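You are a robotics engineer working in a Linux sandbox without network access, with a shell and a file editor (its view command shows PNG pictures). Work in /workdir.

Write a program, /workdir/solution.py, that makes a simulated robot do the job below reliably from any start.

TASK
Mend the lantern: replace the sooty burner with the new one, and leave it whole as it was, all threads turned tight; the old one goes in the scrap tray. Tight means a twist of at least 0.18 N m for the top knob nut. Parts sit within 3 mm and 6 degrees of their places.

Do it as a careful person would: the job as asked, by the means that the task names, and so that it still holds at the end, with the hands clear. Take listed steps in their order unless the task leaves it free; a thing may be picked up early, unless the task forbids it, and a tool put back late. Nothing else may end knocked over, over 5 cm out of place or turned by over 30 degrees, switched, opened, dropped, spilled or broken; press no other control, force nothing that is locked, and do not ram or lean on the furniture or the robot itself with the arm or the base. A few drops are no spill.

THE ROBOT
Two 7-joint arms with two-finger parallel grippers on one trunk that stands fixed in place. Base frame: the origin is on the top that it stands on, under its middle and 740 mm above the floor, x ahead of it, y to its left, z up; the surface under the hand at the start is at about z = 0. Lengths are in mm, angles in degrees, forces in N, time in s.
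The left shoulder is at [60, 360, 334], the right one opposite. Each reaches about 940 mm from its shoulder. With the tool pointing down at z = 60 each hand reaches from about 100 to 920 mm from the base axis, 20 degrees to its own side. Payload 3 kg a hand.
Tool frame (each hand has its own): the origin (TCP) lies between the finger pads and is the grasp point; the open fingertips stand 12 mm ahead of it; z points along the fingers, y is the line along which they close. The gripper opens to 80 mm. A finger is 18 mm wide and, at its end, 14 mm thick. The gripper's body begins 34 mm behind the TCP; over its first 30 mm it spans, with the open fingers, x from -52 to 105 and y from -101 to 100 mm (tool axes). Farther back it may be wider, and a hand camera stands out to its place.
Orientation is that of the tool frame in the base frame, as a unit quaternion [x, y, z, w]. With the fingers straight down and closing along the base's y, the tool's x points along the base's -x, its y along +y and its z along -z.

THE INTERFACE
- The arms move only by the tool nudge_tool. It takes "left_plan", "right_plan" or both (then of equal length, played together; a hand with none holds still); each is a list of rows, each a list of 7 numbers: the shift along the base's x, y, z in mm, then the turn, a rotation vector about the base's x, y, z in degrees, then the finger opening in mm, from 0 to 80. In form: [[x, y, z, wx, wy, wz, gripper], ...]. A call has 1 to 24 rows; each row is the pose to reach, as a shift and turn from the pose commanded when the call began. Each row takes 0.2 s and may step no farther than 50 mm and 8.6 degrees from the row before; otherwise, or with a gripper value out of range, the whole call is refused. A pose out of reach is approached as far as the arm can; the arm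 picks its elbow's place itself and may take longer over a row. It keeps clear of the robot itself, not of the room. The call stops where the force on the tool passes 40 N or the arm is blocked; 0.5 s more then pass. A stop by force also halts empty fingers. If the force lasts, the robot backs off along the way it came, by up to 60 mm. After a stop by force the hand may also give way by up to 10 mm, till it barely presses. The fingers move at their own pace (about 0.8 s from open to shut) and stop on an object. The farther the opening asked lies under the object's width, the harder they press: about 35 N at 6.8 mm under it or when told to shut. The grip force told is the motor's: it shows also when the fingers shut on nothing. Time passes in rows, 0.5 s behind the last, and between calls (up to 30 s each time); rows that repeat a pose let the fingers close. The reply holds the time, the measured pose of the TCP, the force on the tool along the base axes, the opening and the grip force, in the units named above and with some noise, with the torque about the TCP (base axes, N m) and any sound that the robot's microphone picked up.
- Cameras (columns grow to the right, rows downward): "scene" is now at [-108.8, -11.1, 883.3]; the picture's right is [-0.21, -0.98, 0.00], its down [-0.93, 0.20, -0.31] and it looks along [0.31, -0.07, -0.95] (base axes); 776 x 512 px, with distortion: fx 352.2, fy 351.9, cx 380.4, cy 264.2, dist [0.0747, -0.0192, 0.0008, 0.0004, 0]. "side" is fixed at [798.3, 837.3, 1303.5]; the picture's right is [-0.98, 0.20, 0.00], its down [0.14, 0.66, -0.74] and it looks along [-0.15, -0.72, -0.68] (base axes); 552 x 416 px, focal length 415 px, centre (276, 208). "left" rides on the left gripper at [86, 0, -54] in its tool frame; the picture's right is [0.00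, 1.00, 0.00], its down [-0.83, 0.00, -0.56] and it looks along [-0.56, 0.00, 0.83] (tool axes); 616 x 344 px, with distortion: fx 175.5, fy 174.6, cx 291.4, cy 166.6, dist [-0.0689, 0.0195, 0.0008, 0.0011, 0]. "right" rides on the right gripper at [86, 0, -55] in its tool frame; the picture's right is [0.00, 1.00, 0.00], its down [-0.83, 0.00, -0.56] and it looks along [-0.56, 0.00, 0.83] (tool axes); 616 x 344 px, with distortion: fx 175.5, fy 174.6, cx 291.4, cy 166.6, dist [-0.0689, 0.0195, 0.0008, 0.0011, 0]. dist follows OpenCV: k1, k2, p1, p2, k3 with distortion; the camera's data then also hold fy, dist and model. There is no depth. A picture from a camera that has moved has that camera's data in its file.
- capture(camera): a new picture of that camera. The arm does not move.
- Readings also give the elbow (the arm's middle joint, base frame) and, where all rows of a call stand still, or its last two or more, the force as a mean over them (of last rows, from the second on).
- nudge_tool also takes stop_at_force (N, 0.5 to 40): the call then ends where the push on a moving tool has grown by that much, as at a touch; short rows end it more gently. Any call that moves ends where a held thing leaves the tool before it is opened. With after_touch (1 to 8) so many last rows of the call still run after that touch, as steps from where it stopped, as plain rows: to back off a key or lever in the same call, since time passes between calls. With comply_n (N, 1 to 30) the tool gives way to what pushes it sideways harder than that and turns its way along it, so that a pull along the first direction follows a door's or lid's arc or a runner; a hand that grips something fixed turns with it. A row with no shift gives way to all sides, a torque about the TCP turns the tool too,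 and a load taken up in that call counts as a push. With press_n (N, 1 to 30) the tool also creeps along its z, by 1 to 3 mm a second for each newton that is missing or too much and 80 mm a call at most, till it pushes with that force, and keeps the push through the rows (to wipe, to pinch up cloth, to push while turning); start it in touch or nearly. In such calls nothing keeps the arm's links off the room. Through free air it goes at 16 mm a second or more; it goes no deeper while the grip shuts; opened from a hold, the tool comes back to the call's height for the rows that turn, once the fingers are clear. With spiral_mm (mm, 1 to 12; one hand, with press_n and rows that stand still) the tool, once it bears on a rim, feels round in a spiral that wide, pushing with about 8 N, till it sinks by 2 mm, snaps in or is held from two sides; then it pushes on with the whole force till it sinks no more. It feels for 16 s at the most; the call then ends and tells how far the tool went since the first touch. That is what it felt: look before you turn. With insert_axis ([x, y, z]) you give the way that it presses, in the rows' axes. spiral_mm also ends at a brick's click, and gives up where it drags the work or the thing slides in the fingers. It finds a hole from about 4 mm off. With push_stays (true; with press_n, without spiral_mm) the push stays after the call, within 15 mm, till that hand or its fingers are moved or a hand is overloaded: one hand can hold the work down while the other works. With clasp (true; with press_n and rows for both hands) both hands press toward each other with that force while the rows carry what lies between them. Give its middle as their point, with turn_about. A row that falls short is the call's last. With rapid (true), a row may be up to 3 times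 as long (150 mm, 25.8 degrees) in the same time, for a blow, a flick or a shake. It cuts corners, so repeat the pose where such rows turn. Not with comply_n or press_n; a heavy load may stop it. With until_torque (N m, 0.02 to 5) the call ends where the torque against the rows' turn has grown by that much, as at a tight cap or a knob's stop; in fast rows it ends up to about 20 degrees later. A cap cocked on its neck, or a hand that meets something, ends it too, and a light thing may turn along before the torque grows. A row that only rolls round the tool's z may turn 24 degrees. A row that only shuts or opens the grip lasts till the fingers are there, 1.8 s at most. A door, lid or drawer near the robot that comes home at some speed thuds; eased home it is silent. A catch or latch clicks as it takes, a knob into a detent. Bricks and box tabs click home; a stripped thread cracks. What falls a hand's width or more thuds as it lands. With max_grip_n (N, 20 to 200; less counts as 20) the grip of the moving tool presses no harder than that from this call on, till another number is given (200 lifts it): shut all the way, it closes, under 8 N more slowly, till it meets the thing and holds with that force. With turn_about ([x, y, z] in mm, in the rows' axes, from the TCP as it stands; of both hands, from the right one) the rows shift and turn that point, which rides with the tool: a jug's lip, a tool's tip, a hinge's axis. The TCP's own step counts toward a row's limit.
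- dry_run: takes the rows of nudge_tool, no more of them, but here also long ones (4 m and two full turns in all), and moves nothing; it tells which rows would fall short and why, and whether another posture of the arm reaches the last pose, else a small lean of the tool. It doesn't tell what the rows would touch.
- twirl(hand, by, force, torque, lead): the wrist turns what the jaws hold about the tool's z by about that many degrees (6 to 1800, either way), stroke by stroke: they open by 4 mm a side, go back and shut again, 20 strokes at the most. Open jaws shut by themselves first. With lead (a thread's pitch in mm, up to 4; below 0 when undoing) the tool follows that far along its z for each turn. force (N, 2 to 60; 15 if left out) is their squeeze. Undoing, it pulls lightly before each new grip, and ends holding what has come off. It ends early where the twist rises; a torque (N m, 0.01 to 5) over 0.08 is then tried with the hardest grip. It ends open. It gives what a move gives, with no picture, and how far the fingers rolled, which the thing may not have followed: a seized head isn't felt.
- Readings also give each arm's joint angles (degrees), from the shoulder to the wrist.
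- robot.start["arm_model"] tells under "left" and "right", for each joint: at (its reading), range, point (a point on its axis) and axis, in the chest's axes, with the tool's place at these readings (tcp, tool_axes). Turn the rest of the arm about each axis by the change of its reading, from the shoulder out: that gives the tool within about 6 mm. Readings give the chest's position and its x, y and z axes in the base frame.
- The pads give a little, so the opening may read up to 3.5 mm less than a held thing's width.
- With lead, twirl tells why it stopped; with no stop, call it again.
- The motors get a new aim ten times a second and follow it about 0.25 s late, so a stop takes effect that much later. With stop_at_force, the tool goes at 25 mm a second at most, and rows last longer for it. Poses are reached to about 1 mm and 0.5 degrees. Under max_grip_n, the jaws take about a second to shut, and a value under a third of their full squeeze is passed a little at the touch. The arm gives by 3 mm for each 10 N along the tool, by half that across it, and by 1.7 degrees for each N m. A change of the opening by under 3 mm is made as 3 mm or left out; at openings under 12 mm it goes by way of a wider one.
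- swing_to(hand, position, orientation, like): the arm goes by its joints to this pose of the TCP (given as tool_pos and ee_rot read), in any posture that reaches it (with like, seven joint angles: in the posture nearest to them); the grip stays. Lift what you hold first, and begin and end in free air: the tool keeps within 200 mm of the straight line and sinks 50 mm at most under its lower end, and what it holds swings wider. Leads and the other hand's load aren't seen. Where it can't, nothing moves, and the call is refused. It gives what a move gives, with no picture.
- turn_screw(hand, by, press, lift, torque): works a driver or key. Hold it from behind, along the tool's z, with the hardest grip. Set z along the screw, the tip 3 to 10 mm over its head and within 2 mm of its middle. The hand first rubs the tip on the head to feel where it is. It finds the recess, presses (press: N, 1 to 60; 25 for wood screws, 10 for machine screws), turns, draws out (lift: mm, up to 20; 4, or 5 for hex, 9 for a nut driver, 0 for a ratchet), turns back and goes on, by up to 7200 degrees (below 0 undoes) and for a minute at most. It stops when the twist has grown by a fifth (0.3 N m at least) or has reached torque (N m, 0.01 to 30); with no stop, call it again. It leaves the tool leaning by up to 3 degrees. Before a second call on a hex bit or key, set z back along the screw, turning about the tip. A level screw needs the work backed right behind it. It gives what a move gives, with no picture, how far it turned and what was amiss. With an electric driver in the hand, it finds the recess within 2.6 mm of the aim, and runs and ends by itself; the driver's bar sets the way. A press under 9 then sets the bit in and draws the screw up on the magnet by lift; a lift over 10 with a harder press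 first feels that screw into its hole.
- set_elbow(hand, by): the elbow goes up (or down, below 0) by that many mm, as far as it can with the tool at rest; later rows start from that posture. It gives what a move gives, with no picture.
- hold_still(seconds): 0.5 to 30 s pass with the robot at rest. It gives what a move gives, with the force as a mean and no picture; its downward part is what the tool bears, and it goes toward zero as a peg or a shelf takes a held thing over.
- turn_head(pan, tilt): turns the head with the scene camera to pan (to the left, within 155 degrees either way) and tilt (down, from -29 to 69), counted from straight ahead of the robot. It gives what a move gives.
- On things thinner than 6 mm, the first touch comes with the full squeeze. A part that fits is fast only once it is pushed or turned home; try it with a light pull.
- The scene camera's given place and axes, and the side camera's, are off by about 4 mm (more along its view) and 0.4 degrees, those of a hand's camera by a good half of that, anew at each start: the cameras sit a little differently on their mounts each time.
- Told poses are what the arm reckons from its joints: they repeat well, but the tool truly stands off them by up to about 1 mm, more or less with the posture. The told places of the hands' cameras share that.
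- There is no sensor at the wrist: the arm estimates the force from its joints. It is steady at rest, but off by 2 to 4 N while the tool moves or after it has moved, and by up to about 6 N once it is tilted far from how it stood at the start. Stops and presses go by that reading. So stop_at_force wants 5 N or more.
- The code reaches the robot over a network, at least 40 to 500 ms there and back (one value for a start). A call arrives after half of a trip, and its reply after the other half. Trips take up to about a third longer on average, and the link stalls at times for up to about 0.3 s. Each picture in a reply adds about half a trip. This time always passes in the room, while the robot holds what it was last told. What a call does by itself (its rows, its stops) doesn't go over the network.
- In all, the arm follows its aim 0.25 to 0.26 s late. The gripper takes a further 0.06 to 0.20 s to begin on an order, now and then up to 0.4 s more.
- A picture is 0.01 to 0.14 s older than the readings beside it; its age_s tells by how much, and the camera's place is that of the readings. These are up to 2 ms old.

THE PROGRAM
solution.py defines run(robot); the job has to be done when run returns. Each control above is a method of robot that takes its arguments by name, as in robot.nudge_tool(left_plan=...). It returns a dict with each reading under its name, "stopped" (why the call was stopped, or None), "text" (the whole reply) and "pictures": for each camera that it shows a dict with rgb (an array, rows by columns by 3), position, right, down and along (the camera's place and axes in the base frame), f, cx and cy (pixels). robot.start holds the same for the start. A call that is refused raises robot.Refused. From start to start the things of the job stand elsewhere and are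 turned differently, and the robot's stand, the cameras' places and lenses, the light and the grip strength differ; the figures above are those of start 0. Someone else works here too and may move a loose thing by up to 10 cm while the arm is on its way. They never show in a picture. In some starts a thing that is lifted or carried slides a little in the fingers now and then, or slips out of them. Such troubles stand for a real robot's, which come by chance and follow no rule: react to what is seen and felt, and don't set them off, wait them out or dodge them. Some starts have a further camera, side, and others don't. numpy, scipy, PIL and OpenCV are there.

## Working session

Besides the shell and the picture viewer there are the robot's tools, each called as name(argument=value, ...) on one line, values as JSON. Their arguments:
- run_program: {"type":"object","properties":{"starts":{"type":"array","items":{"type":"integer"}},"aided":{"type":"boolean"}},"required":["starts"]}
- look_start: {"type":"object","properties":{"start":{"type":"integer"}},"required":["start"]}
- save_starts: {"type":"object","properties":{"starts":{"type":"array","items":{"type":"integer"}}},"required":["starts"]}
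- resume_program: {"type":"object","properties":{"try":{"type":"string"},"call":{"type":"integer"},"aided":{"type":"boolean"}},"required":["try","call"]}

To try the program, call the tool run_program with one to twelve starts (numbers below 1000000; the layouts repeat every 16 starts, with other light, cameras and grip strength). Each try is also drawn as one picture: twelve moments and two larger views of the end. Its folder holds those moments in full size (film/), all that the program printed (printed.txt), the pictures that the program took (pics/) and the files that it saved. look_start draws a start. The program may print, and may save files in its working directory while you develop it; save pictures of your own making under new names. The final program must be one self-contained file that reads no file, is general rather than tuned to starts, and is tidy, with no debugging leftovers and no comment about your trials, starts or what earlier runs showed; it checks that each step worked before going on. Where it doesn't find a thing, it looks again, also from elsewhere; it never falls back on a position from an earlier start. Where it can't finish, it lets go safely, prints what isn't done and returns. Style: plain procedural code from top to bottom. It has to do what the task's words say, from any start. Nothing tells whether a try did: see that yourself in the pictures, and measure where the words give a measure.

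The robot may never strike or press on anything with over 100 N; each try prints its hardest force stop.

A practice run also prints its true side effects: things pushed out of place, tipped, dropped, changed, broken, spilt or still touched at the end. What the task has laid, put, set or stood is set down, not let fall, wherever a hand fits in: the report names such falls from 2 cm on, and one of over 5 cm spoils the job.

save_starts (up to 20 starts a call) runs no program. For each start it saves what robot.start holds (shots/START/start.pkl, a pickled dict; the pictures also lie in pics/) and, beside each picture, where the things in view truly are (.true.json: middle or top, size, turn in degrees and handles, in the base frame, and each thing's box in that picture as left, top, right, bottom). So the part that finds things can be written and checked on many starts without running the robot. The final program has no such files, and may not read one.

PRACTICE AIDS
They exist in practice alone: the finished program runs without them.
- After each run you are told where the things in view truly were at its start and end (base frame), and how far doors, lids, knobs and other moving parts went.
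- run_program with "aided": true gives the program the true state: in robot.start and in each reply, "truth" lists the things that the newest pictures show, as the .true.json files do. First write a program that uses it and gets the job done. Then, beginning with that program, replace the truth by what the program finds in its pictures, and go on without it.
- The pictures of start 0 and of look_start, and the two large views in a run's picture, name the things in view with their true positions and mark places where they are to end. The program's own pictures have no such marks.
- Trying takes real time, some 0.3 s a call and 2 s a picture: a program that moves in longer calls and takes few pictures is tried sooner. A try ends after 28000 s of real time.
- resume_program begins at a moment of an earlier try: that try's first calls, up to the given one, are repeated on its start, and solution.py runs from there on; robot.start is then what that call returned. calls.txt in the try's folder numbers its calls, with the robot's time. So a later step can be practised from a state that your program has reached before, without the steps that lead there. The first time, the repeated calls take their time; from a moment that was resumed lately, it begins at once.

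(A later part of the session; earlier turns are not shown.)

```bash
cd /workdir; cat src/p4_know.py src/p5_job.py
```

```text
# ---------------------------------------------------------------- where things are


def record(world, name, x, y, foot, turn=0):
    """Note where a thing stands, and the room that it takes."""
    world['where'][name] = np.array([x, y, foot], float)
    if name == 'lantern':
        blocks = [[x, y, 0, 0, 0, 56, 62], [x, y, 0, 0, 0, 36, 81], [x, y, 0, 0, 0, 8, ROD_TOP]]
        for part in world['stack']:
            record(world, part, x, y, PARTS[part]['seat'])
    elif name == 'leaflet':
        k, across = np.arange(8), np.radians(turn + 90)
        near, far = 19 * k - 88, np.maximum(56, 97 - 19 * k)
        blocks = np.column_stack(np.broadcast_arrays(
            x + (near + far) / 2 * np.cos(across), y + (near + far) / 2 * np.sin(across), turn,
            210, (far - near) / 2, 6, 33.5 * (k + 1)))
    elif name == 'tray':
        blocks = [[x, y, turn, 68, 53, 2, 30]]
    elif name == 'stand':
        blocks = [[x, y, turn, 50, 50, 0, -8], [x, y, 0, 0, 0, 3, 21]]
    else:
        blocks = [[x, y, 0, 0, 0, PARTS[name]['radius'], foot + PARTS[name]['height']]]
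    world['blocks'][name] = np.array(blocks, float)


def forget(world, name):
    world['blocks'].pop(name, None)
    if name in world['stack']:
        world['stack'].remove(name)


def put_on(world, name):
    world['stack'].append(name)
    record(world, 'lantern', *world['where']['lantern'])


def note_room(world):
    """Keep the arms off what stands on the far side of the table, and off the wall at its left end."""
    wall = max(442, world['where']['tray'][1] + 215)
    world['blocks']['room'] = np.array([[750, -750, 0, 300, 500, 0, 115], [1000, 0, 0, 300, 900, 0, 200],
                                        [672, wall + 500, 0, 500, 500, 0, 2000.]])


# ---------------------------------------------------------------- handling the parts

# The feet of the mast and of the arms, as blocks.
FEET = np.array([[0, 0, 0, 35, 0, 55, 100], [20, 360, 0, 55, 35, 62, 140], [20, -360, 0, 55, 35, 62, 140]])


def free_spots(world, name):
    """Places on the table with room for the part, and what it costs to go there."""
    part, (x, y) = PARTS[name], world['table'].T
    blocks = np.vstack([value for key, value in world['blocks'].items() if key != name] + [FEET])
    room = block_distances(np.column_stack([x, y, 0 * x]), blocks).min(1) - part['radius']
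    away = np.hypot(x - world['where']['lantern'][0], y - world['where']['lantern'][1])
    free = (room > 22) & (away > 95 + part['radius'])
    spots = np.column_stack([x, y, np.tile([0, 0, 0, part['radius'], part['height']], (len(x), 1))])
    for other, balls in world['kept free'].items():
        if other != name:
            free &= (block_distances(balls[:, :3], spots) - balls[:, 3:]).min(0) > 0
    return x[free], y[free], (away / 120 + np.maximum(45 - room, 0) / 12)[free]


def spot_visits(x, y, costs, steps, headings):
    """Chains and their costs for all pairs of a place and a heading."""
    count = len(headings)
    return visits(np.repeat(x, count), np.repeat(y, count), steps, np.tile(headings, len(x))), np.repeat(costs, count)


def clear_height(part):
    """How high the TCP has to be for the held part to pass over the rod."""
    return max(TRAVEL_HEIGHT, ROD_TOP + 17 + part['grip'])


def lantern_steps(name):
    """The steps of a visit to the lantern: where the rod shows beside the held part, over it, and down."""
    part = PARTS[name]
    aside = max(46, 1.35 * part['radius'] + 12) if part['tilt'] else 0
    return [(aside, clear_height(part), part['tilt']), (part['back'], clear_height(part), part['tilt']),
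            (part['back'], part['seat'] + part['grip'], part['tilt'])]


def table_steps(name, foot=0):
    part = PARTS[name]
    return [(part['back'], foot + part['grip'] + 55, part['tilt']), (part['back'], foot + part['grip'], part['tilt'])]


def lantern_errand(world, name, first=0):
    return visits(*world['where']['lantern'][:2], lantern_steps(name)[first:]), 0


def table_errand(world, name):
    x, y, foot = world['where'][name]
    return visits(x, y, table_steps(name, foot)), 0


def parking_errand(world, name):
    return spot_visits(*free_spots(world, name), table_steps(name), HEADINGS[::3])


def tray_errand(world):
    """The hand stands steeper over the tray, to clear its rim."""
    x, y, floor = world['where']['tray']
    chains = np.vstack([visits(x + dx, y + dy, [(0, 130, tilt), (0, floor + 33, tilt)], HEADINGS[::2])
                        for tilt in (38, 20) for dx, dy in ((0, 0), (8, 8), (8, -8))])
    return chains, (38 - chains[:, 0, 4]) / 4 + np.hypot(chains[:, 0, 0] - x, chains[:, 0, 1] - y) / 6


def without(world, names):
    """The world as it will be with these things out of the way."""
    return dict(world, blocks={key: value for key, value in world['blocks'].items() if key not in names})


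def side_spots(world, name):
    """Places from which a hand can take the part to the lantern: x, y, costs and the balls of that arm there."""
    part, bare = PARTS[name], without(world, [name] + (world['stack'] if 'sooty burner' in world['stack'] else []))
    hand = best_hand(bare, open_gap(part), lantern_errand(world, name), parking_errand(world, name))[0]
    chains, costs = promising(bare, hand, *parking_errand(world, name), open_gap(part))
    if len(chains):
        q, rooms, numbers = high_postures(dict(bare, joints=REST), hand, chains, costs, open_gap(part), None, 400)
    if len(chains) == 0 or len(q) == 0:
        raise Trouble('there is no room on the table for the %s' % name)
    ends = chains[numbers, -1]
    low = follow(dict(bare, joints=REST), hand, q, np.stack([at_height(ends, SWING_HEIGHT), ends], 1), open_gap(part))[0]
    centres, radii, link = arm_balls(hand, low, open_gap(part))
    radii = np.broadcast_to(radii + np.where(link == 8, 5, 14) + AMPLE, centres.shape[:2])
    x, y, heading = ends[:, 0], ends[:, 1], np.radians(ends[:, 3])
    return (x + part['back'] * np.cos(heading), y + part['back'] * np.sin(heading),
            costs[numbers] + np.maximum(2 * AMPLE - rooms, 0), np.dstack([centres, radii]))


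def reserve(world, name):
    """Keep a place free for a part that has to be taken from the side, with room for the arm."""
    x, y, costs, balls = side_spots(world, name)
    best = costs.argmin()
    world['kept free'][name] = np.vstack([balls[best], [x[best], y[best], 20, PARTS[name]['radius'] + 25]])


def over(world, place, back, z):
    """The pose at a height that brings the TCP to a place, or that far short of it."""
    heading = np.radians(here(world)[3])
    return here(world, x=place[0] - back * np.cos(heading), y=place[1] - back * np.sin(heading), z=z)


def feel_down(world, z, wanted, mm=5, force=6):
    """Sink toward z and give the height reached; a stop above the wanted height has to come twice."""
    x, y = here(world)[:2]
    reached = np.inf
    for _ in range(4):
        glide(world, [here(world, x=x, y=y, z=z)], mm, stop_at_force=force)
        last, reached = reached, tool(world, world['hand'])[0][2]
        if reached <= wanted or reached > last - 0.8:
            break
    return reached


def grasp(world, name, z):
    """Sink to the height z around the part and shut the fingers; gives whether they hold it."""
    part = PARTS[name]
    glide(world, [here(world, z=min(here(world)[2], z + 28))], 30)
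    if feel_down(world, z, z + 1.5) < z + 3:
        if abs(set_gap(world, part['width'] - 8, max_grip_n=part['squeeze']) - part['width'] + 1) < 3.5:
            return True
        set_gap(world, open_gap(part))
    glide(world, [here(world, z=max(z + 55, TRAVEL_HEIGHT if name in world['stack'] else 0))], 25)
    return False


def lift(world, name):
    """Raise the grasped part off the rod or the table."""
    on_rod = name in world['stack']
    world['held'] = name
    forget(world, name)
    z = clear_height(PARTS[name]) if on_rod else here(world)[2] + 40
    if not glide(world, [here(world, z=z)], 14):
        raise Trouble('the %s does not come free' % name)


def let_go(world, z):
    """Open the fingers around the part and rise to the height z."""
    name, world['held'] = world['held'], None
    set_gap(world, open_gap(PARTS[name]))
    glide(world, [here(world, z=z)], 25)


def turning_costs(headings, wanted):
    return np.minimum(np.abs(wrapped(headings - wanted)) / 3, 9)


def take(world, name):
    """Pick a part from the lantern or from the table."""
    part = PARTS[name]
    world['gap'][world['hand']] = open_gap(part)
    chains = (lantern_errand(world, name, 1) if name in world['stack'] else table_errand(world, name))[0]
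    chain = visit(world, chains, turning_costs(HEADINGS, world['left at'][name]) if name in world['left at'] else 0)
    if not still_there(world, name):
        raise Missed(name)
    x, y, foot = world['where'][name]
    glide(world, [over(world, (x, y), part['back'], chain[0, 2])])
    if not grasp(world, name, foot + part['grip']):
        raise Missed(name)
    world['taken at'][name] = world['taken at'].get(name, 0) + here(world)[3] - world['left at'].pop(name, 0)
    lift(world, name)


def set_down(world, name, z):
    """Lower the held part till it stands, which it should with the TCP at z, and let go of it."""
    glide(world, [here(world, z=z + 10)], 25)
    feel_down(world, z - 6, z + 2, 1.5)
    let_go(world, z + 55)


def park(world, name):
    """Stand the held part on a free place of the table."""
    visit(world, *parking_errand(world, name))
    offset = held_offset(world, name)
    record(world, name, *(here(world)[:2] + offset[:2]), 0)
    world['left at'][name] = here(world)[3]
    world['kept free'].pop(name, None)
    set_down(world, name, -offset[2])
    still_there(world, name)


def line_up(world, name, chains, costs=0):
    """Bring the held part over the rod; gives the height of the TCP over the part's foot."""
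    chain = visit(world, chains, costs)
    if not still_there(world, 'lantern'):
        raise Missed('lantern')
    offset = held_offset(world, name)
    glide(world, [over(world, world['where']['lantern'] - offset, 0, chain[0, 2])], 30)
    glide(world, [here(world, z=ROD_TOP + 5 - offset[2])], 20)
    return -offset[2]


def feel_for_hole(world, mm):
    """Let the hand feel round in a spiral till the held part slips down the rod; gives the height reached."""
    nudge(world, rows_to(world, np.array([here(world)] * 2)), press_n=5, spiral_mm=mm, insert_axis=[0, 0, -1])
    aim_here(world, world['hand'])
    check_held(world)
    return here(world)[2]


def thread(world, name):
    """Put the held part over the rod and down to its seat.  It may catch at the tip and at the foot of the thread."""
    part = PARTS[name]
    costs = turning_costs(HEADINGS, world['taken at'][name]) if name in COVERS else 0
    hang = line_up(world, name, lantern_errand(world, name)[0], costs)
    seat, reached = part['seat'] + hang, here(world)[2]
    for _ in range(6):
        for z, mm in ((ROD_TOP - 14 + hang, 2), (seat + 6, 5), (seat - 4, 1.5)):
            if reached > z + 1.5:
                reached = feel_down(world, z, np.inf, mm)
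            if reached > z + 1.5:
                break
        if reached > seat + 2.5:
            reached = feel_for_hole(world, 3 if reached - hang + part['height'] > ROD_TOP - 1 else 1.5)
        if reached <= seat + 2.5:
            let_go(world, clear_height(part))
            return put_on(world, name)
    glide(world, [here(world, z=clear_height(part))], 14)
    raise Missed('rod')


def scrap(world, name):
    """Lay the held burner in the tray."""
    aside = visit(world, *tray_errand(world))[0, :3] - world['where']['tray']
    if not still_there(world, 'tray'):
        raise Missed('tray')
    glide(world, [over(world, world['where']['tray'] + aside, 0, 130)])
    set_down(world, name, world['where']['tray'][2] + 33)
    world['scrapped'] = in_tray(world, name)


def pick_anyhow(world, name, goals):
    """Pick a part from the table with the hand and tilt that suit both it and the goals (x, y, costs).

    Gives the steps that put it down again.
    """
    part = PARTS[name]
    gap, widths = (58, (16, 40)) if name == 'burner' else (open_gap(part), (part['width'] - 5, part['width'] + 3))
    for _ in range(6):
        x, y, foot = world['where'][name]
        options = []
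        for tilt in (25, 44, 8, 57):
            grip = (18 if tilt < 50 else 23) if name == 'burner' else part['grip']
            source = visits(x, y, [(0, foot + grip + 60, tilt), (0, foot + grip, tilt)])
            steps = [(0, grip + 60, tilt), (0, grip, tilt)]
            for hand in (world['hand'], OTHER[world['hand']]):
                room = min(room_for(world, hand, source, 0, gap), 2 * AMPLE)
                onward = room > 0 and room_for(world, hand, *spot_visits(*goals, steps, HEADINGS[::3]), gap) > 0
                options.append((room + 10 * onward - len(options) / 4 - world['doubt'][hand] / 2, hand, source, steps))
            if max(option[0] for option in options) > 10 + AMPLE:
                break
        _, hand, source, steps = max(options, key=lambda option: option[0])
        use(world, hand)
        world['gap'][hand], grip = gap, steps[1][1]
        visit(world, source)
        if still_there(world, name):
            x, y, foot = world['where'][name]
            glide(world, [here(world, x=x, y=y), here(world, x=x, y=y, z=foot + grip + 24)], 30)
            if feel_down(world, foot + grip, foot + grip + 4) < foot + grip + 8:
                if widths[0] < set_gap(world, part['width'] - 8, max_grip_n=part['squeeze']) < widths[1]:
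                    lift(world, name)
                    return steps
            set_gap(world, gap)
            glide(world, [here(world, z=foot + grip + 60)], 25)
    raise Trouble('the %s could not be grasped' % name)


def relay(world, name):
    """Move a part on the table to a place from which a hand can take it to the lantern."""
    for _ in range(3):
        x, y, costs, balls = side_spots(world, name)
        steps = pick_anyhow(world, name, (x, y, costs))
        goals = spot_visits(x, y, costs, steps, HEADINGS[::3])
        arrived = room_for(world, world['hand'], *goals, open_gap(PARTS[name])) > 0
        if not arrived:
            free_x, free_y, _ = free_spots(world, name)
            goals = spot_visits(free_x, free_y, np.hypot(free_x - x[0], free_y - y[0]) / 30, steps, HEADINGS[::3])
        spot = visit(world, *goals)[0, :2]
        record(world, name, *spot, 0)
        set_down(world, name, steps[1][1] + (4 if name == 'burner' else 0))
        still_there(world, name)
        if arrived:
            world['kept free'][name] = balls[(np.hypot(x - spot[0], y - spot[1]) + costs / 10).argmin()]
            return
    raise Trouble('the %s could not be brought within reach' % name)


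def fetch(world, name):
    """Take a part from the table with a hand that can bring it to the lantern."""
    for attempt in range(2):
        hand, room = best_hand(world, open_gap(PARTS[name]), table_errand(world, name), lantern_errand(world, name))
        if name == 'nut':
            turner = nut_stroke(world, ('left', 'right'))[0]
            if room_for(world, turner, *table_errand(world, name), open_gap(PARTS[name])) > 0:
                hand = turner
        if room > SCANT or attempt:
            break
        relay(world, name)
    use(world, hand)
    take(world, name)
    world['kept free'].pop(name, None)


# ---------------------------------------------------------------- the nut


def nut_visits(world, half, way):
    """Chains that come down on the nut and turn by twice half, to the left (way 1) or to the right (-1)."""
    chains = visits(*world['where']['lantern'][:2], [(0, TRAVEL_HEIGHT, 0), (0, NUT_GRIP + 0.1, 0), (0, NUT_GRIP, 0)])
    chains[..., 3] += way * half * np.array([-1, -1, 1])
    return chains


def nut_stroke(world, hands):
    """The hand for the nut and half the longest stroke that it has room for."""
    options = []
    for half in (87, 65, 45, 30, 18):
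        for hand in hands:
            options.append((room_for(world, hand, nut_visits(world, half, 1), 0, 40) - world['doubt'][hand], hand, half))
            if options[-1][0] >= AMPLE + 2:
                return hand, half
    return max(options)[1:]


def stroke(world, angle, degrees=22, **options):
    """Grip the nut and turn it by the angle, in rows of that many degrees; gives how far it turned."""
    hand, part, before = world['hand'], PARTS['nut'], here(world)
    gap = world['gap'][hand] = part['width'] - 8
    poses = between(before, before + [0, 0, PITCH * angle / 360, angle, 0], 45, degrees)[:23]
    reply = nudge(world, np.vstack([[0, 0, 0, 0, 0, 0, gap], rows_to(world, poses)]), max_grip_n=part['squeeze'], **options)
    after = poses[-1]
    if reply['stopped'] or 'out of reach' in reply['text']:
        aim_here(world, hand)
        after[3] = before[3] + angle / 2 + wrapped(here(world)[3] - before[3] - angle / 2)
    if 'press_n' in options:
        after[2] = tool(world, hand)[0][2] - GIVE * reply[hand + '_wrist_force'][2]
    aim_at(world, after)
    if abs(reply[hand + '_finger_gap'] - part['width']) > 4:
        raise Trouble('the fingers have lost the nut')
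    return abs(after[3] - before[3])


def go_back(world, start, z, half, way):
    """Let go of the nut and come to the start of the next stroke, which is planned anew if the elbow has drifted."""
    hand = world['hand']
    eased = here(world, z=tool(world, hand)[0][2])
    held = rows_to(world, eased[None])
    world['gap'][hand], world['held'], start = 40, None, at_height(start, z)
    eased[3] = start[3] + way * half + wrapped(eased[3] - start[3] - way * half)
    nudge(world, np.vstack([held, rows_to(world, np.vstack([eased, between(eased, start, 45, 22)]))]))
    aim_at(world, at_height(start, tool(world, hand)[0][2]))
    if abs(here(world)[2] - z) > 1.5:
        glide(world, [start])
    swept = np.array([[start, start + [0, 0, 0, 2 * half * way, 0]]])
    if follow(world, hand, world['joints'][hand][None], swept, 40)[1][0] < min(0, world['stroke room'] - 3):
        glide(world, [here(world, z=TRAVEL_HEIGHT)], 25)
        visit(world, nut_visits(world, half, way))
        glide(world, [here(world, x=start[0], y=start[1]), here(world, x=start[0], y=start[1], z=z + 18)], 30)
        feel_down(world, z, z + 1.5)
        return stroke_start(world, half, way)
    return start


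def stroke_start(world, half, way):
    """Take the pose as the start of the strokes, and note how much room they have."""
    start = here(world)
    swept = np.array([[start, start + [0, 0, 0, 2 * half * way, 0]]])
    world['stroke room'] = follow(world, world['hand'], world['joints'][world['hand']][None], swept, 40)[1][0]
    return start


def comes_free(world):
    """Pull lightly on the held nut; if the lantern hangs on it, go down again."""
    hand, z = world['hand'], here(world)[2]
    before = world['robot'].hold_still(seconds=0.5)[hand + '_wrist_force'][2]
    free = glide(world, [here(world, z=z + 7)], 2.5, stop_at_force=7)
    if free and world['robot'].hold_still(seconds=0.5)[hand + '_wrist_force'][2] > before - 4:
        return True
    glide(world, [here(world, z=z)], 3)
    return False


def unscrew(world, half):
    """Undo the nut and lift it off.  The first turn is made under pressure, so that the lantern stays."""
    world['gap'][world['hand']] = 50
    visit(world, nut_visits(world, half, 1))
    if not still_there(world, 'nut'):
        raise Missed('lantern')
    glide(world, [over(world, world['where']['nut'], 0, TRAVEL_HEIGHT)])
    if not grasp(world, 'nut', NUT_GRIP):
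        raise Missed('nut')
    start, due = stroke_start(world, half, 1), THREAD_TURN + 100
    turned = stroke(world, min(2 * half, 50), 8, press_n=20)
    for _ in range(150):
        if turned >= due - 1:
            if comes_free(world):
                return lift(world, 'nut')
            due += 2 * half
        if due > 2 * THREAD_TURN:
            break
        start = go_back(world, start, NUT_GRIP + min(6, PITCH * turned / 360), half, 1)
        turned += stroke(world, max(10, (due - turned - 0.5) % (2 * half) + 0.5))
    raise Trouble('the nut does not come off')


def seat_nut(world, half):
    """Find the rod's tip with the held nut: where it fits, it sinks 2 mm lower than beside it."""
    hang = line_up(world, 'nut', nut_visits(world, half, -1))
    aim, axes = here(world), tool_axes(here(world))
    glide(world, [aim + [*(4 * axes[:, 1]), 0, 0]])
    rim = feel_down(world, ROD_TOP + hang - 7, ROD_TOP + hang + 1.5, 1.5)
    for k in range(36 if rim > ROD_TOP + hang - 5 else 0):
        hop = aim + [*(np.sqrt(k) * axes[:, :2] @ [0.62 * np.cos(2.4 * k), 0.45 * np.sin(2.4 * k)]), 0, 0]
        poses = [here(world, z=rim + 2.5)] + [at_height(hop, rim + dz) for dz in (2.5, 2.5, 0.5, -1, -2.5)]
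        nudge(world, rows_to(world, np.array(poses)))
        aim_at(world, poses[-1])
        check_held(world)
        if tool(world, world['hand'])[0][2] < rim - 1.2:
            return
    glide(world, [here(world, z=TRAVEL_HEIGHT)], 14)
    raise Missed('rod')


def twist(world):
    return world['reply'][world['hand'] + '_torque'][2]


def screw_on(world, half):
    """Run the nut down and tighten it, pressing on it so that the lantern does not turn along."""
    seat_nut(world, half)
    start, turned = stroke_start(world, half, -1), 0
    for _ in range(200):
        if turned < 400:
            turned += stroke(world, -2 * half, press_n=8)
        elif turned < THREAD_TURN - 250 - 2 * half:
            turned += stroke(world, -2 * half)
        else:
            turned += stroke(world, -min(2 * half, 150), 7, press_n=20, until_torque=0.3)
            if twist(world) > 0.25:
                stroke(world, -6, 3, press_n=20)
                if twist(world) > 0.33:
                    break
        if turned > THREAD_TURN + 1200:
            raise Trouble('the nut does not get tight')
        start = go_back(world, start, NUT_GRIP + max(0, 6 - PITCH * turned / 360), half, -1)
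    glide(world, [here(world, z=tool(world, world['hand'])[0][2])])
    world['held'] = 'nut'
    let_go(world, TRAVEL_HEIGHT)
    put_on(world, 'nut')


# ---------------------------------------------------------------- the job


def begin(robot):
    world = {'robot': robot, 'joints': {}, 'pose': {}, 'aim': {}, 'gap': dict.fromkeys(SIDE, 80), 'hand': 'left',
             'held': None, 'where': {}, 'blocks': {}, 'stack': ['sooty burner'] + COVERS[::-1] + ['nut'],
             'scrapped': False, 'stuck': False, 'doubt': dict.fromkeys(SIDE, 0), 'kept free': {}, 'left at': {}, 'taken at': {}, 'dice': np.random.default_rng(0)}
    note(world, robot.start)
    for hand in SIDE:
        aim_here(world, hand)
    return world


def prepare(world):
    """Find the things, bring the new burner within reach and keep room for the parts that need most."""
    survey(world)
    for hand in ('right', 'left'):
        rest(world, hand)
    look_for_burner(world)
    relay(world, 'burner')
    for name in ('mantle', 'globe'):
        reserve(dict(world, hand='left'), name)


def pick_next(world):
    """Take the part whose turn it is."""
    stack = world['stack']
    if 'sooty burner' not in stack:
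        if world['scrapped']:
            return fetch(world, WHOLE[len(stack)])
        return pick_anyhow(world, 'sooty burner', [[value] for value in (*world['where']['tray'][:2], 0)])
    name = stack[-1]
    if name == 'nut':
        hand, half = nut_stroke(world, ('left', 'right'))
        use(world, hand)
        return unscrew(world, half)
    onward = tray_errand(world) if name == 'sooty burner' else parking_errand(world, name)
    use(world, best_hand(world, open_gap(PARTS[name]), lantern_errand(world, name), onward)[0])
    take(world, name)


def place_held(world):
    """Put the held part where it belongs at this stage."""
    name = world['held']
    if name == 'sooty burner':
        scrap(world, name)
    elif not world['scrapped'] or name != WHOLE[len(world['stack'])]:
        park(world, name)
    elif name == 'nut':
        screw_on(world, nut_stroke(world, [world['hand']])[1])
    else:
        thread(world, name)


def next_step(world):
    """Pick or place a part.  A part that the arm cannot bring to its place is put down, for the other hand to try."""
    name = world['held']
    try:
        if name is None:
            pick_next(world)
        elif world['stuck']:
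            world['stuck'] = False
            park(world, name)
        else:
            place_held(world)
            world['doubt'] = dict.fromkeys(SIDE, 0)
    except Blocked:
        world['doubt'][world['hand']] += 12
        world['stuck'] = world['held'] is not None
        raise


def mend(world):
    prepare(world)
    setbacks = 0
    while world['stack'] != WHOLE:
        try:
            next_step(world)
        except Missed as setback:
            setbacks += 1
            if setbacks > 20:
                raise Trouble('there were too many setbacks')
            if isinstance(setback, Dropped):
                find_dropped(world, str(setback))
    rise(world)


def run(robot):
    world = begin(robot)
    try:
        mend(world)
    except (Trouble, Missed) as trouble:
        print('Not done:', repr(trouble))
```

```bash
cd /workdir; cat src/p6_see.py dev/aided.py dev/hooks.py dev/build.sh dev/data.py dev/v1.py
```

```text
# ---------------------------------------------------------------- pictures

# Where a finger's dark pad meets its white body, counted from the pad's face: pairs of ends.
PAD_EDGES = np.array([[[9, 9, 8], [9, 9, -4.5]], [[8, 9, -6], [-8, 9, -6.]]])
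# The corners of a finger's tip and of its slanting shank.
FINGER_CORNERS = [[[x, y, z] for x in (-10, 10) for y in (-0.5, 15) for z in (-7, 12)],
                  [[x, y, z] for x in (-10, 10) for y, z in ((8, -6), (16, -5), (29, -23), (29, -40), (7, -40))]]


def project(view, points):
    """The pixels (..., 2) at which points of the base frame appear; far outside for those behind the camera."""
    local = (np.asarray(points, np.float32) - view['place'].astype(np.float32)) @ view['axes'].astype(np.float32)
    depth = np.maximum(local[..., 2], 1e-3)
    x, y = np.clip(local[..., 0] / depth, -2.6, 2.6), np.clip(local[..., 1] / depth, -2.6, 2.6)
    k1, k2, p1, p2, k3 = view.get('dist', [0] * 5)
    square = x * x + y * y
    near = np.minimum(square, 5)
    scale = 1 + near * (k1 + near * (k2 + near * k3))
    return np.stack([view['cx'] + view['f'] * (x * scale + 2 * p1 * x * y + p2 * (square + 2 * x * x)),
                     view['cy'] + view.get('fy', view['f']) * (y * scale + 2 * p2 * x * y + p1 * (square + 2 * y * y))], -1)


def sample(image, pixels):
    """The image's values at the pixels; zero outside."""
    rows = pixels.reshape(-1, pixels.shape[-2], 2).astype(np.float32)
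    values = [cv2.remap(image, rows[i:i + 30000], None, cv2.INTER_LINEAR) for i in range(0, len(rows), 30000)]
    return np.concatenate(values).reshape(pixels.shape[:-1] + image.shape[2:])


def grid(*axes):
    return np.stack(np.meshgrid(*axes, indexing='ij'), -1).reshape(-1, len(axes))


def climb(score, start, steps, rounds=7):
    """Raise the score from the start by trying ever finer steps in all its numbers; score takes a stack."""
    best = np.array(start, float)
    moves = grid(*[[-step, 0, step] if step else [0] for step in steps])
    for k in range(rounds):
        for _ in range(4):
            move = moves[np.argmax(score(best + moves * 0.6 ** k) - 1e-9 * np.abs(moves).sum(1))]
            best += move * 0.6 ** k
            if not move.any():
                break
    return best


def mount_error(view, gap):
    """How far a hand camera sits from its told place, in the tool's axes, and how clearly the fingers show that."""
    grey = cv2.GaussianBlur(view['colour'].mean(2), (0, 0), 0.6)
    edges = np.linspace(PAD_EDGES[:, 0], PAD_EDGES[:, 1], 10).reshape(-1, 3) + [0, gap / 2, 0]
    outward = np.tile([[0, 0.8, 0], [0, 0.8, -0.4]], (10, 1))
    points = np.vstack([edges + outward, edges - outward])
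    points = np.vstack([points, points * [1, -1, 1]])

    def contrast(errors):
        values = sample(grey, project(view, view['tcp'] + (points - errors[:, None]) @ view['tool'].T))
        light, dark = values.reshape(len(errors), 2, 2, -1).transpose(2, 0, 1, 3)
        return ((light - dark) / (light + dark).mean(2, keepdims=True).clip(0.05)).mean((1, 2))

    errors = grid(*[np.arange(-9, 9.1, 1)] * 3)
    error = climb(contrast, errors[contrast(errors).argmax()], [0.8] * 3)
    return error, contrast(error[None])[0]

# ================================================================ development only: truth in place of vision
TRUE = {'nut': 'top knob nut', 'shade': 'lantern shade', 'chimney': 'slotted chimney', 'shield': 'heat shield', 'globe': 'lantern globe',
        'mantle': 'gauze mantle', 'sooty burner': 'sooty burner', 'burner': 'burner', 'lantern': 'hire lantern tank', 'tray': 'scrap tray',
        'leaflet': 'lantern leaflet', 'stand': 'spare part stand'}
def truth_of(reply): return {t['name']: t for t in reply.get('truth', [])}
def snap(world, camera, label):
    reply = world['robot'].capture(camera=camera); SAVE(world, camera, label, reply)
    return truth_of(reply)
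def take_truth(world, T, name):
    t = T.get(TRUE[name])
    if t is None: return False
    c = t.get('centre', t.get('top'))
    record(world, name, c[0], c[1], 4 if name == 'tray' else (c[2] - 12 if name == 'burner' else t['foot_top_z'][0]), t['yaw']); return True
def survey(world):
    T = truth_of(world['robot'].start); T.update(snap(world, 'scene', 'survey'))
    for n in ('lantern', 'tray', 'leaflet'): assert take_truth(world, T, n), n
    note_room(world)
    x, y = (g.ravel() for g in np.mgrid[40:591:20, -400:331:20]); a = np.radians(T[TRUE['leaflet']]['yaw']); c = world['where']['leaflet']
    uv = lambda x, y: ((x - c[0]) * np.cos(a) + (y - c[1]) * np.sin(a), (y - c[1]) * np.cos(a) - (x - c[0]) * np.sin(a))
    (u, v), (u0, v0) = uv(x, y), uv(-108, -11); s = (55 - v0) / (v - v0); hidden = (v > 0) & (np.abs(u0 + s * (u - u0)) < 235) & (883 * (1 - s) < 300)
    world['table'] = np.column_stack([x, y])[(x + .63 * y < 640) & ~hidden]
def look_for_burner(world):
    snap(world, 'scene', 'survey rest')
    world['hand'] = 'right'
    dx, dy = (g.ravel() for g in np.meshgrid([0, 50, 100], [0, 50, -50]))
    visit(world, *spot_visits(280 + dx, -400 + dy, np.hypot(dx, dy) / 30, [(0, 330, 25)], np.arange(-180, 180, 30.)))
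    T = snap(world, 'right', 'find burner')
    assert take_truth(world, T, 'burner'); take_truth(world, T, 'stand')
def still_there(world, name):
    T = snap(world, world['hand'], 'look ' + name)
    key = 'lantern' if name in world['stack'] else name
    old = world['where'][key].copy()
    if not take_truth(world, T, key): raise Trouble('lost ' + key)
    if name == 'nut' and key == 'lantern': take_truth(world, T, 'nut')
    if key in PARTS and T[TRUE[key]]['tilt'] > 35: raise Trouble('fallen ' + key)
    if np.linalg.norm(old[:2] - world['where'][key][:2]) >= 10: print('MOVED', key, old, world['where'][key]); snap(world, 'scene', 'moved ' + key)
    return np.linalg.norm(old[:2] - world['where'][key][:2]) < 10
def held_offset(world, name):
    t = snap(world, world['hand'], 'held ' + name)[TRUE[name]]
    offset = np.array([*t['centre'][:2], t['foot_top_z'][0]]) - tool(world, world['hand'])[0]
    print('      held', name, offset.round(1), 'tilt', t['tilt'])
    return offset
def in_tray(world, name):
    t = snap(world, world['hand'], 'in tray')[TRUE[name]]; print('      in tray', t['centre'], t['tilt']); return True
def find_dropped(world, name):
    print('DROPPED', name, here(world))
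    world['gap'][world['hand']] = open_gap(PARTS[name]); set_gap(world, open_gap(PARTS[name]))
    T = snap(world, world['hand'], 'dropped ' + name); glide(world, [here(world, z=max(here(world)[2], TRAVEL_HEIGHT))], 25)
    T.update(snap(world, world['hand'], 'dropped high ' + name)); T.update(snap(world, 'scene', 'dropped scene ' + name))
    t = T.get(TRUE[name]); print('DROPPED is', t)
    if t is None: raise Trouble('lost')
    if np.linalg.norm(np.array(t['centre'][:2]) - world['where']['lantern'][:2]) < 5:
        if abs(t['foot_top_z'][0] - PARTS[name]['seat']) > 3 and name != 'nut': raise Trouble('caught on the rod')
        world['left at'].pop(name, 0); world['taken at'].pop(name, 0) if not world['scrapped'] else 0
        if name == 'nut' and world['scrapped']: raise Trouble('nut on the rod')
        return put_on(world, name)
    if t['tilt'] > 35: raise Trouble('fallen')
    take_truth(world, T, name)
_put_on = put_on
def put_on(world, name):
    _put_on(world, name); snap(world, world['hand'], 'after ' + name)
    if name == 'nut': snap(world, 'scene', 'end')

# ================================================================ development only: logging
import pickle, time, sys, traceback
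np.set_printoptions(precision=1, suppress=True, linewidth=200)
LOG = {'shots': [], 'truth': {}, 'calls': 0}
def SAVE(world, camera, label, reply):
    picture = dict(reply['pictures'][camera]); picture['rgb'] = cv2.imencode('.png', picture['rgb'])[1]
    LOG['shots'].append({'label': label, 'camera': camera, 'picture': picture, 'truth': reply.get('truth'), 'call': LOG['calls'],
        'reply': {k: v for k, v in world['reply'].items() if k not in ('pictures', 'truth')}, 'held': world['held'], 'stack': list(world['stack']),
        'where': {k: v.copy() for k, v in world['where'].items()}})
class Logged:
    def __init__(self, robot): self.robot, self.start, self.Refused = robot, robot.start, robot.Refused
    def __getattr__(self, name):
        def call(**kw):
            LOG['calls'] += 1
            try: r = getattr(self.robot, name)(**kw)
            except self.Refused as e:
                print('  #%d %s REFUSED %s' % (LOG['calls'], name, e)); raise
            h = kw.get('hand') or ('left' if 'left_plan' in kw else 'right' if 'right_plan' in kw else LOG.get('h', 'left')); LOG['h'] = h
            opts = {k: v for k, v in kw.items() if k in ('press_n', 'until_torque', 'spiral_mm')}
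            if name == 'dry_run':
                if 'short' in r['text']: print('  #%d dry:' % LOG['calls'], r['text'][:200])
            elif 'time_s' in r and h + '_tool_pos' in r:
                A = Rotation.from_quat(r[h + '_ee_rot']).as_matrix(); hd, tl = np.degrees(np.arctan2([A[0, 1], A[2, 0]], [-A[1, 1], -A[2, 2]]))
                extra = ['touch' if 'as much as was asked' in l else l[:110] for l in r['text'].split('\n') if not l.startswith(('stops so far', 'left_', 'right_', 'chest', 'head', 'time_s', 'left joints', 'right joints', 'truth')) and l]
                print('  #%d t%.0f %s %s n%d %s h%.0f t%.0f g%.1f F%s Tz%.2f q%s' % (LOG['calls'], r['time_s'], name[:5], h[0], len(kw.get(h + '_plan', [])), np.array(r[h + '_tool_pos']), hd, tl,
                      r[h + '_finger_gap'], np.round(r[h + '_wrist_force']).astype(int), r[h + '_torque'][2], np.round(r[h + '_joint angles']).astype(int)), opts or '', extra or '')
            for t in r.get('truth', []) or []:
                if t['name'] in ('teal t-shirt',): continue
                if t['name'] == 'scrap tray': t = dict(t, centre=[*t.get('centre', t.get('top'))[:2], 4], tilt=0)
                c = np.array(t.get('centre', t.get('top'))); old = LOG['truth'].get(t['name']); held = LOG['world']['held']
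                if old is not None and (np.abs(c - old[0]).max() > 3.5 or abs(t.get('tilt', 0) - old[1]) > 2) and not (held and TRUE_NAMES[held] == t['name']):
                    print('      TRUTH', t['name'], old[0], '->', c, 'tilt', t.get('tilt'), 'yaw', t['yaw']); old = None
                if old is None or (held and TRUE_NAMES[held] == t['name']): LOG['truth'][t['name']] = (c, t.get('tilt', 0))
            return r
        return call
TRUE_NAMES = {'nut': 'top knob nut', 'shade': 'lantern shade', 'chimney': 'slotted chimney', 'shield': 'heat shield', 'globe': 'lantern globe',
        'mantle': 'gauze mantle', 'sooty burner': 'sooty burner', 'burner': 'burner'}
def traced(f):
    def g(world, *a, **k):
        print('>', f.__name__, *[x for x in a if isinstance(x, (str, int))]); return f(world, *a, **k)
    return g
for _n in ('take', 'park', 'thread', 'scrap', 'relay', 'reserve', 'unscrew', 'seat_nut', 'screw_on', 'rest'): globals()[_n] = traced(globals()[_n])
_next = next_step
def next_step(world):
    try: _next(world)
    except Missed as m: print('SETBACK', repr(m)); raise
_begin, _run = begin, run
def begin(robot):
    LOG['world'] = _begin(robot); return LOG['world']
def run(robot):
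    import contextlib
    LOG.update(shots=[], truth={}, calls=0); t0 = time.process_time()
    with open('log.txt', 'w', buffering=1) as f, contextlib.redirect_stdout(f if type(robot).__name__ != 'Mock' else sys.stdout):
        try: _run(Logged(robot))
        except Exception as e: traceback.print_exc(file=sys.stdout); print('CRASH', repr(e)[:80])
    print('cpu', round(time.process_time() - t0), ' | '.join(l.strip()[:70] for l in open('log.txt') if l.startswith(('SETBACK', 'Not done', 'CRASH')))[:400])
    pickle.dump(LOG['shots'], open('shots.pkl', 'wb'))
#!/bin/bash
# build.sh aided|logged|final [out]
cd /workdir; OUT=${2:-solution.py}
case $1 in
 aided) F="src/p0_head.py src/p1_arm.py src/p2_plan.py src/p3_move.py src/p4_know.py src/p5_job.py dev/aided.py dev/hooks.py";;
 logged) F="src/p[0-9]*.py dev/hooks.py";;
 final) F="src/p[0-9]*.py";;
esac
python3 - $OUT $F <<'P'
import sys,glob
parts=[open(f).read().strip('\n') for a in sys.argv[2:] for f in sorted(glob.glob(a))]
open(sys.argv[1],'w').write('\n\n\n'.join(parts)+'\n')
P
python3 -m py_compile $OUT && wc -l $OUT
import sys,glob,os; sys.path.insert(0,'/workdir/dev')
from shots import *; from mont import mont
from scipy.spatial.transform import Rotation
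np.set_printoptions(precision=2,suppress=True,linewidth=200)
RUNS=sorted(os.path.basename(os.path.dirname(f)) for f in glob.glob('/workdir/runs/0*/shots.pkl') if not os.path.basename(os.path.dirname(f)).startswith(('023','025','020','021')))
def load(runs=None): return [s for r in (runs or RUNS) for s in shots(r)]
TRUE = {'nut': 'top knob nut', 'shade': 'lantern shade', 'chimney': 'slotted chimney', 'shield': 'heat shield', 'globe': 'lantern globe',
        'mantle': 'gauze mantle', 'sooty burner': 'sooty burner', 'burner': 'burner', 'lantern': 'hire lantern tank', 'tray': 'scrap tray',
        'leaflet': 'lantern leaflet', 'stand': 'spare part stand'}
def tool_of(s):
    r=s['reply']; h=s['camera']; return np.array(r[h+'_tool_pos'],float),Rotation.from_quat(r[h+'_ee_rot']).as_matrix(),r[h+'_finger_gap']
from data import *
exec(open('/workdir/src/p0_head.py').read()); exec(open('/workdir/src/p6_see.py').read())
import time
def mounts(S):
    M={}
    for s in S:
        if s['camera']!='scene':
            p,A,g=tool_of(s); P=s['picture']; C=np.column_stack([P['right'],P['down'],P['along']]); M.setdefault((s['run'],s['camera']),[]).append(np.r_[(P['position']-p)@A,Rotation.from_matrix(A.T@C).as_rotvec()])
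    return {k:np.median(v,0) for k,v in M.items()}
def raw_view(s,M):
    P=s['picture']; v=dict(P,place=P['position'],axes=np.column_stack([P['right'],P['down'],P['along']])); v['colour']=P['rgb'].astype(np.float32)/P['rgb'].mean()
    if s['camera']!='scene':
        m=M[s['run'],s['camera']]; v['tool']=v['axes']@Rotation.from_rotvec(m[3:]).as_matrix().T; v['tcp']=v['place']-v['tool']@m[:3]
    return v
if __name__=='__main__':
    S=load(); M=mounts(S); E={}; t=time.time()
    for s in S:
        if s['camera']!='scene':
            e,q=mount_error(raw_view(s,M),tool_of(s)[2]); E.setdefault((s['run'],s['camera']),[]).append([*e,q,tool_of(s)[2],s['held'] is not None])
    print((time.time()-t)/len(S))
    for k,v in E.items():
        v=np.array(v); f=v[v[:,5]==0]; print(k,len(f),M[k][:3],'err',np.median(f[:,:3],0),'sd',f[:,:3].std(0),'q',f[:,3].min().round(2),np.median(f[:,3]).round(2))
    pickle.dump(E,open('/tmp/E.pkl','wb'))
    D=np.vstack([np.c_[np.array(v)[:,:3]-np.median(np.array(v)[:,:3],0),np.array(v)[:,4:]] for v in E.values() if len(v)>10])
    for lo in range(40,81,8):
        m=(D[:,3]>=lo)&(D[:,3]<lo+8)&(D[:,4]==0); print(lo,m.sum(),np.median(D[m,:3],0),D[m,:3].std(0))
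    print(np.mean([np.median(np.array(v)[:,:3],0) for v in E.values()],0))
```

```bash
cd /workdir; cat dev/shots.py dev/mont.py dev/ed.py dev/seg.sh; cat dev/mock.py; cat dev/x2.py; cat shots/0/pics/*scene*.true.json 2>/dev/null | head -c 3000; ls shots/0 shots/0/pics
```

```text
import pickle,cv2,numpy as np,glob
def shots(run):
    S=pickle.load(open(f'/workdir/runs/{run}/shots.pkl','rb'))
    for s in S:
        p=s['picture']; p['rgb']=cv2.imdecode(p['rgb'],1)
        for k in ('position','right','down','along'): p[k]=np.array(p[k],float)
        s['T']={t['name']:t for t in s['truth'] or []}; s['run']=run
    return S
def lab(s,crop=None,scale=1):
    im=s['picture']['rgb'][:,:,::-1].copy()
    if crop: im=im[crop[1]:crop[3],crop[0]:crop[2]]
    im=cv2.resize(im,None,fx=scale,fy=scale,interpolation=cv2.INTER_CUBIC); cv2.putText(im,'%d %s'%(s['call'],s['label']),(3,13),0,.45,(0,255,0),1); return im
import sys,cv2,numpy as np
def mont(files,out,cols=2,scale=1.0,crop=None,label=True):
    ims=[]
    for f in files:
        im=cv2.imread(f) if isinstance(f,str) else f
        if crop: im=im[crop[1]:crop[3],crop[0]:crop[2]]
        im=cv2.resize(im,None,fx=scale,fy=scale,interpolation=cv2.INTER_CUBIC if scale>=1 else cv2.INTER_AREA)
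        if label and isinstance(f,str): cv2.putText(im,f.split('/')[-1][:-4],(4,14),0,0.5,(0,255,0),1)
        ims.append(im)
    H=max(i.shape[0] for i in ims);W=max(i.shape[1] for i in ims)
    rows=(len(ims)+cols-1)//cols
    M=np.zeros((rows*H,cols*W,3),np.uint8)
    for k,i in enumerate(ims): M[k//cols*H:k//cols*H+i.shape[0],k%cols*W:k%cols*W+i.shape[1]]=i
    cv2.imwrite(out,M)
if __name__=='__main__':
    out,cols,scale,crop=sys.argv[1:5]
    mont(sys.argv[5:],out,int(cols),float(scale),None if crop=='-' else [int(x) for x in crop.split(',')])
def sub(f,a,b,n=1):
    f='/workdir/'+f; s=open(f).read(); assert s.count(a)>=1,(f,a); open(f,'w').write(s.replace(a,b,n))
def cut(f,a,b,new):
    """replace from the start of a up to the start of b (None: the end)"""
    f='/workdir/'+f; s=open(f).read(); i=s.index(a); j=s.index(b,i+1) if b else len(s); open(f,'w').write(s[:i]+new+s[j:])
#!/bin/bash
# seg.sh RUN 'from regex' 'to regex' [width]
f=$(ls /workdir/runs/$1/log.txt 2>/dev/null || ls /workdir/runs/$1/printed.txt)
sed -n "/$2/,/$3/p" $f | sed 's/ q\[[^]]*\]//; s/stopped in row/row/; s/; the commanded.*//; s/ (\(left\|right\) hand)//; s/the torque grew.*/TORQUE/; s/until_torque/ut/; s/press_n/p/; s/  */ /g' | grep -v "dry:" | cut -c1-${4:-130}
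import sys,io,contextlib,time
exec(open('/workdir/dev/sol_mock.py').read())
from layouts import layout
exec(open('/workdir/dev/why.py').read())
def SAVE(*a): pass
class Mock:
    class Refused(Exception): pass
    def __init__(s,i,seed=0):
        st,T=layout(i); s.T=T; s.q={h:np.array(st[h+'_joint angles'],float) for h in SIDE}; s.t=0; s.gap=dict.fromkeys(SIDE,80.); s.held=None
        s.rng=r=np.random.default_rng(seed+100*i); j=lambda a:r.uniform(-a,a,2) if seed else 0
        s.L=np.array(T['hire lantern tank']['centre'][:2])+j(20); s.P={n:np.array([*s.L,p['seat']],float) for n,p in PARTS.items()}
        b=T['burner']['centre']; s.P['burner']=np.array([*(b[:2]+np.zeros(2)+j(0)),b[2]-12.]); s.thread=2190.; s.tz=0
        f=T['lantern leaflet']; f['centre']=[*(np.array(f['centre'][:2])+j(15)),133]
        s.aim={h:s.fk(h) for h in SIDE}; s.worst=(99,''); s.swings=0; s.start=s.reply()
    def fk(s,h):
        A,O=link_frames(h,s.q[h][None]); return O[0,8],A[0,8]
    def truth(s):
        out=[{'name':'hire lantern tank','centre':[*s.L,99],'yaw':0,'tilt':0,'foot_top_z':[0,198]}]+[s.T[n] for n in ('scrap tray','lantern leaflet','spare part stand') if n in s.T]
        for n,p in s.P.items(): out.append({'name':TRUE[n],'centre':[p[0],p[1],p[2]+PARTS[n]['height']/2],'yaw':0,'tilt':0,'foot_top_z':[p[2],p[2]+PARTS[n]['height']]})
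        return out
    def reply(s,stopped=None):
        r={'time_s':s.t,'stopped':stopped,'text':'','truth':s.truth(),'pictures':{}}
        for h in SIDE:
            p,A=s.fk(h); r.update({h+'_tool_pos':p,h+'_ee_rot':Rotation.from_matrix(A).as_quat(),h+'_joint angles':s.q[h].copy(),h+'_finger_gap':s.gap[h],h+'_wrist_force':[0,0,0],h+'_torque':[0,0,s.tz]})
        return r
    def capture(s,camera): s.t+=.5; return s.reply()
    def hold_still(s,seconds): s.t+=seconds; return s.reply()
    def dry_run(s,**k): s.t+=.3; return {'text':'ok'}
    def check(s,h):
        w=dict(LOG['world'],joints=s.q)
        if w['blocks']:
            v=slack(w,h,s.q[h][None],s.gap[h])[0]
            if v<s.worst[0] and s.t>25: s.worst=(round(v),why(w,h,s.q[h],s.gap[h]).split()[0],LOG['calls'])
    def swing_to(s,hand,position,orientation,like):
        s.swings+=1
        for q in np.linspace(s.q[hand],like,15)[1:]: s.q[hand]=q; s.check(hand)
        s.aim[hand]=s.fk(hand); s.t+=3.5
        if s.held: s.P[s.held]=s.fk(hand)[0]+s.off
        return s.reply()
    def support(s,n,xy):
        d=np.linalg.norm(xy-s.L)
        if d<10: return (196 if n=='nut' else PARTS[n]['seat']) if d<1.5 else 198
        t=s.T['scrap tray']; return 4 if np.linalg.norm(xy-t.get('top',t.get('centre'))[:2])<30 else 0
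    def nudge_tool(s,left_plan=None,right_plan=None,**k):
        h='left' if left_plan else 'right'; rows=np.array(left_plan or right_plan); assert 1<=len(rows)<=24
        if 'spiral_mm' in k:
            d=s.L-s.P[s.held][:2]; p=s.aim[h][0]+[*d,0]; p[2]=PARTS[s.held]['seat']-s.off[2]; A=s.aim[h][1]
            pose=np.r_[p,np.degrees(np.arctan2([A[0,1],A[2,0]],[-A[1,1],-A[2,2]]))]
            s.q[h]=track(h,s.q[h][None],pose[None],12)[0][0]; s.aim[h]=(p,A); s.P[s.held]=p+s.off; s.t+=5; return s.reply('sank')
        p0,A0=s.aim[h]; last=np.zeros(7); s.t+=.8
        for row in rows:
            d=row-last; last=row; assert np.linalg.norm(d[:3])<=50,d
            assert np.linalg.norm(d[3:6])<=8.6 or (np.linalg.norm(d[3:5])<.5 and abs(d[5])<=24),d
            s.t+=max(.2,np.linalg.norm(d[:3])/25 if 'stop_at_force' in k else 0)
            p=p0+row[:3]; A=Rotation.from_rotvec(row[3:6],degrees=True).as_matrix()@A0; stop=None
            on=s.held=='nut' and s.thread>0 and np.linalg.norm(s.P['nut'][:2]-s.L)<2
            if s.held and not on and ('stop_at_force' in k or s.held=='nut') and d[2]<0:
                z=s.support(s.held,(p+s.off)[:2])-s.off[2]
                if p[2]<z-(1 if 'stop_at_force' in k else 0): p[2]=z; stop='force' if 'stop_at_force' in k else None
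            pose=np.r_[p,np.degrees(np.arctan2([A[0,1],A[2,0]],[-A[1,1],-A[2,2]]))]
            if s.held=='nut' and np.linalg.norm(s.P['nut'][:2]-s.L)<2 and s.P['nut'][2]<196.6:
                s.thread=max(0,s.thread-d[5]); s.tz=float(np.clip((s.thread-2190)*.02,0,.6)) if d[5]<0 else 0
                if s.tz>k.get('until_torque',9): stop='torque'
            s.q[h]=track(h,s.q[h][None],pose[None],6)[0][0]; s.aim[h]=(p,A); s.check(h)
            if s.held: s.P[s.held]=p+s.off if not on else np.array([*s.L,196-s.thread/365])
            if s.held and row[6]>s.gap[h]:
                if not on: s.P[s.held][2]=s.support(s.held,s.P[s.held][:2])
                s.held=None; s.tz=0
            if not s.held:
                s.gap[h]=row[6]
                for n,c in s.P.items():
                    if np.linalg.norm(c[:2]-p[:2])<8 and abs(p[2]-c[2]-PARTS[n]['grip'])<(14 if n=='burner' else 3) and row[6]<PARTS[n]['width']: s.held=n; s.gap[h]=PARTS[n]['width']; s.off=c-p
            if stop: return s.reply(stop)
        return s.reply()
if __name__=='__main__':
    seed=int(sys.argv[1])
    for i in map(int,sys.argv[2:]):
        m=Mock(i,seed); buf=io.StringIO(); t0=time.time()
        with contextlib.redirect_stdout(buf): run(m)
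        txt=buf.getvalue(); open(f'/tmp/mock{i}.txt','w').write(txt)
        bad=[l for l in txt.split('\n') if 'Not done' in l or 'Error' in l]; lastop=[l for l in txt.split('\n') if l.startswith('>')][-1]
        print(i,'t',round(m.t),'calls',LOG['calls'],'swings',m.swings,'rests',txt.count('> rest'),'worst',m.worst,'setbacks',txt.count('SETBACK'),'cpu',round(time.time()-t0),bad,lastop if bad else '',flush=True)
def state(world, tag):
    r, h = world['reply'], world['hand']; T = truth_of(r); a, b = T[TRUE['lantern']], T[TRUE['nut']]
    print('S', tag, 'rel %.0f' % wrapped(a['yaw'] - b['yaw']), 'tank', a['yaw'], a['centre'][:2], a['tilt'], 'z %.1f' % r[h + '_tool_pos'][2], 'F', np.round(r[h + '_wrist_force']), 'Tz', r[h + '_torque'][2], 'grip', r[h + '_finger_force'], r['stopped'] or '')
    return wrapped(a['yaw'] - b['yaw'])
def regrip(world, z, heading):
    glide(world, [here(world, z=tool(world, world['hand'])[0][2])]); set_gap(world, 40)
    T = truth_of(world['reply']); c = T[TRUE['nut']]['centre']
    glide(world, [here(world, x=c[0], y=c[1], z=z, tilt=0)]); glide(world, [here(world, heading=heading)]); state(world, 'open')
def _run(robot):
    world = begin(robot); survey(world)
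    for hand in ('right', 'left'): rest(world, hand)
    world['gap']['left'] = 50; PARTS['nut']['squeeze'] = 200
    visit(world, nut_visits(world, 87, 1)); still_there(world, 'nut'); h0 = here(world)[3]
    glide(world, [over(world, world['where']['nut'], 0, 215)], 20); set_gap(world, 33)
    print('touch', feel_down(world, 196, 300, 1.5)); state(world, 'touch')
    for press, z in ((10, 208), (15, 211), (20, 212), (28, 212), (20, 208)):
        regrip(world, 212, h0 + 60); rel = state(world, 'before')
        stroke(world, rel + 42, 8, press_n=20); state(world, 'loosened')
        regrip(world, z, h0 + 150); print('TRIAL', press, z)
        for k in range(11):
            stroke(world, -6, 3, press_n=press); state(world, k)
{"time_s": 0.0, "things": [{"name": "hire lantern tank", "centre": [92.0, -191.0, 99.0], "size": [112.0, 110.0, 198.0], "yaw": -157.0, "tilt": 0, "foot_top_z": [0.0, 198.0], "box": [409, 273, 451, 307]}, {"name": "burner", "centre": [127.0, -545.0, 18.0], "size": [34.0, 34.0, 24.0], "yaw": -15.0, "tilt": 23, "foot_top_z": [0.0, 36.0]}, {"name": "lantern shade", "centre": [93.0, -190.0, 175.0], "size": [124.0, 124.0, 30.0], "yaw": -157.0, "tilt": 0, "foot_top_z": [160.0, 190.0], "box": [411, 240, 469, 295]}, {"name": "top knob nut", "centre": [93.0, -190.0, 200.0], "size": [29.0, 29.0, 21.0], "yaw": -157.0, "tilt": 0, "foot_top_z": [190.0, 211.0], "box": [436, 253, 450, 268]}, {"name": "sooty burner", "centre": [93.0, -190.0, 87.0], "size": [34.0, 34.0, 24.0], "yaw": -157.0, "tilt": 0, "foot_top_z": [75.0, 99.0]}, {"name": "scrap tray", "top": [184.0, 220.0, 4.0], "size": [128.0, 98.0], "yaw": -54.0}, {"name": "teal t-shirt", "centre": [571.0, -566.0, 37.0], "corners": [[500.0, -466.0, 9.0], [470.0, -515.0, 9.0], [618.0, -683.0, 13.0], [670.0, -610.0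, 7.0]], "top_z": 116.0, "own_corners": [[492.0, -570.0, 6.0], [564.0, -562.0, 6.0], [620.0, -664.0, 6.0], [516.0, -489.0, 6.0]], "lies_open": 0.21, "neck": [655.0, -588.0, 10.0], "box": [479, 72, 545, 128]}, {"name": "washing basket", "centre": [568.0, -575.0, 40.0], "size": [300.0, 216.0, 80.0], "yaw": -90.0, "tilt": 0, "foot_top_z": [0.0, 80.0], "box": [456, 52, 588, 146]}, {"name": "lantern leaflet", "centre": [328.0, -175.0, 133.0], "size": [420.0, 193.0, 265.0], "yaw": -98.0, "tilt": 0, "foot_top_z": [0.0, 265.0], "box": [309, 119, 506, 246]}, {"name": "spare part stand", "centre": [171.0, -493.0, 11.0], "size": [100.0, 100.0, 21.0], "yaw": -103.0, "tilt": 0, "foot_top_z": [0.0, 21.0]}]}shots/0:
pics
start.pkl

shots/0/pics:
000_left.json
000_left.png
000_left.true.json
000_right.json
000_right.png
000_right.true.json
000_scene.json
000_scene.png
000_scene.true.json
000_side.json
000_side.png
000_side.true.json
```

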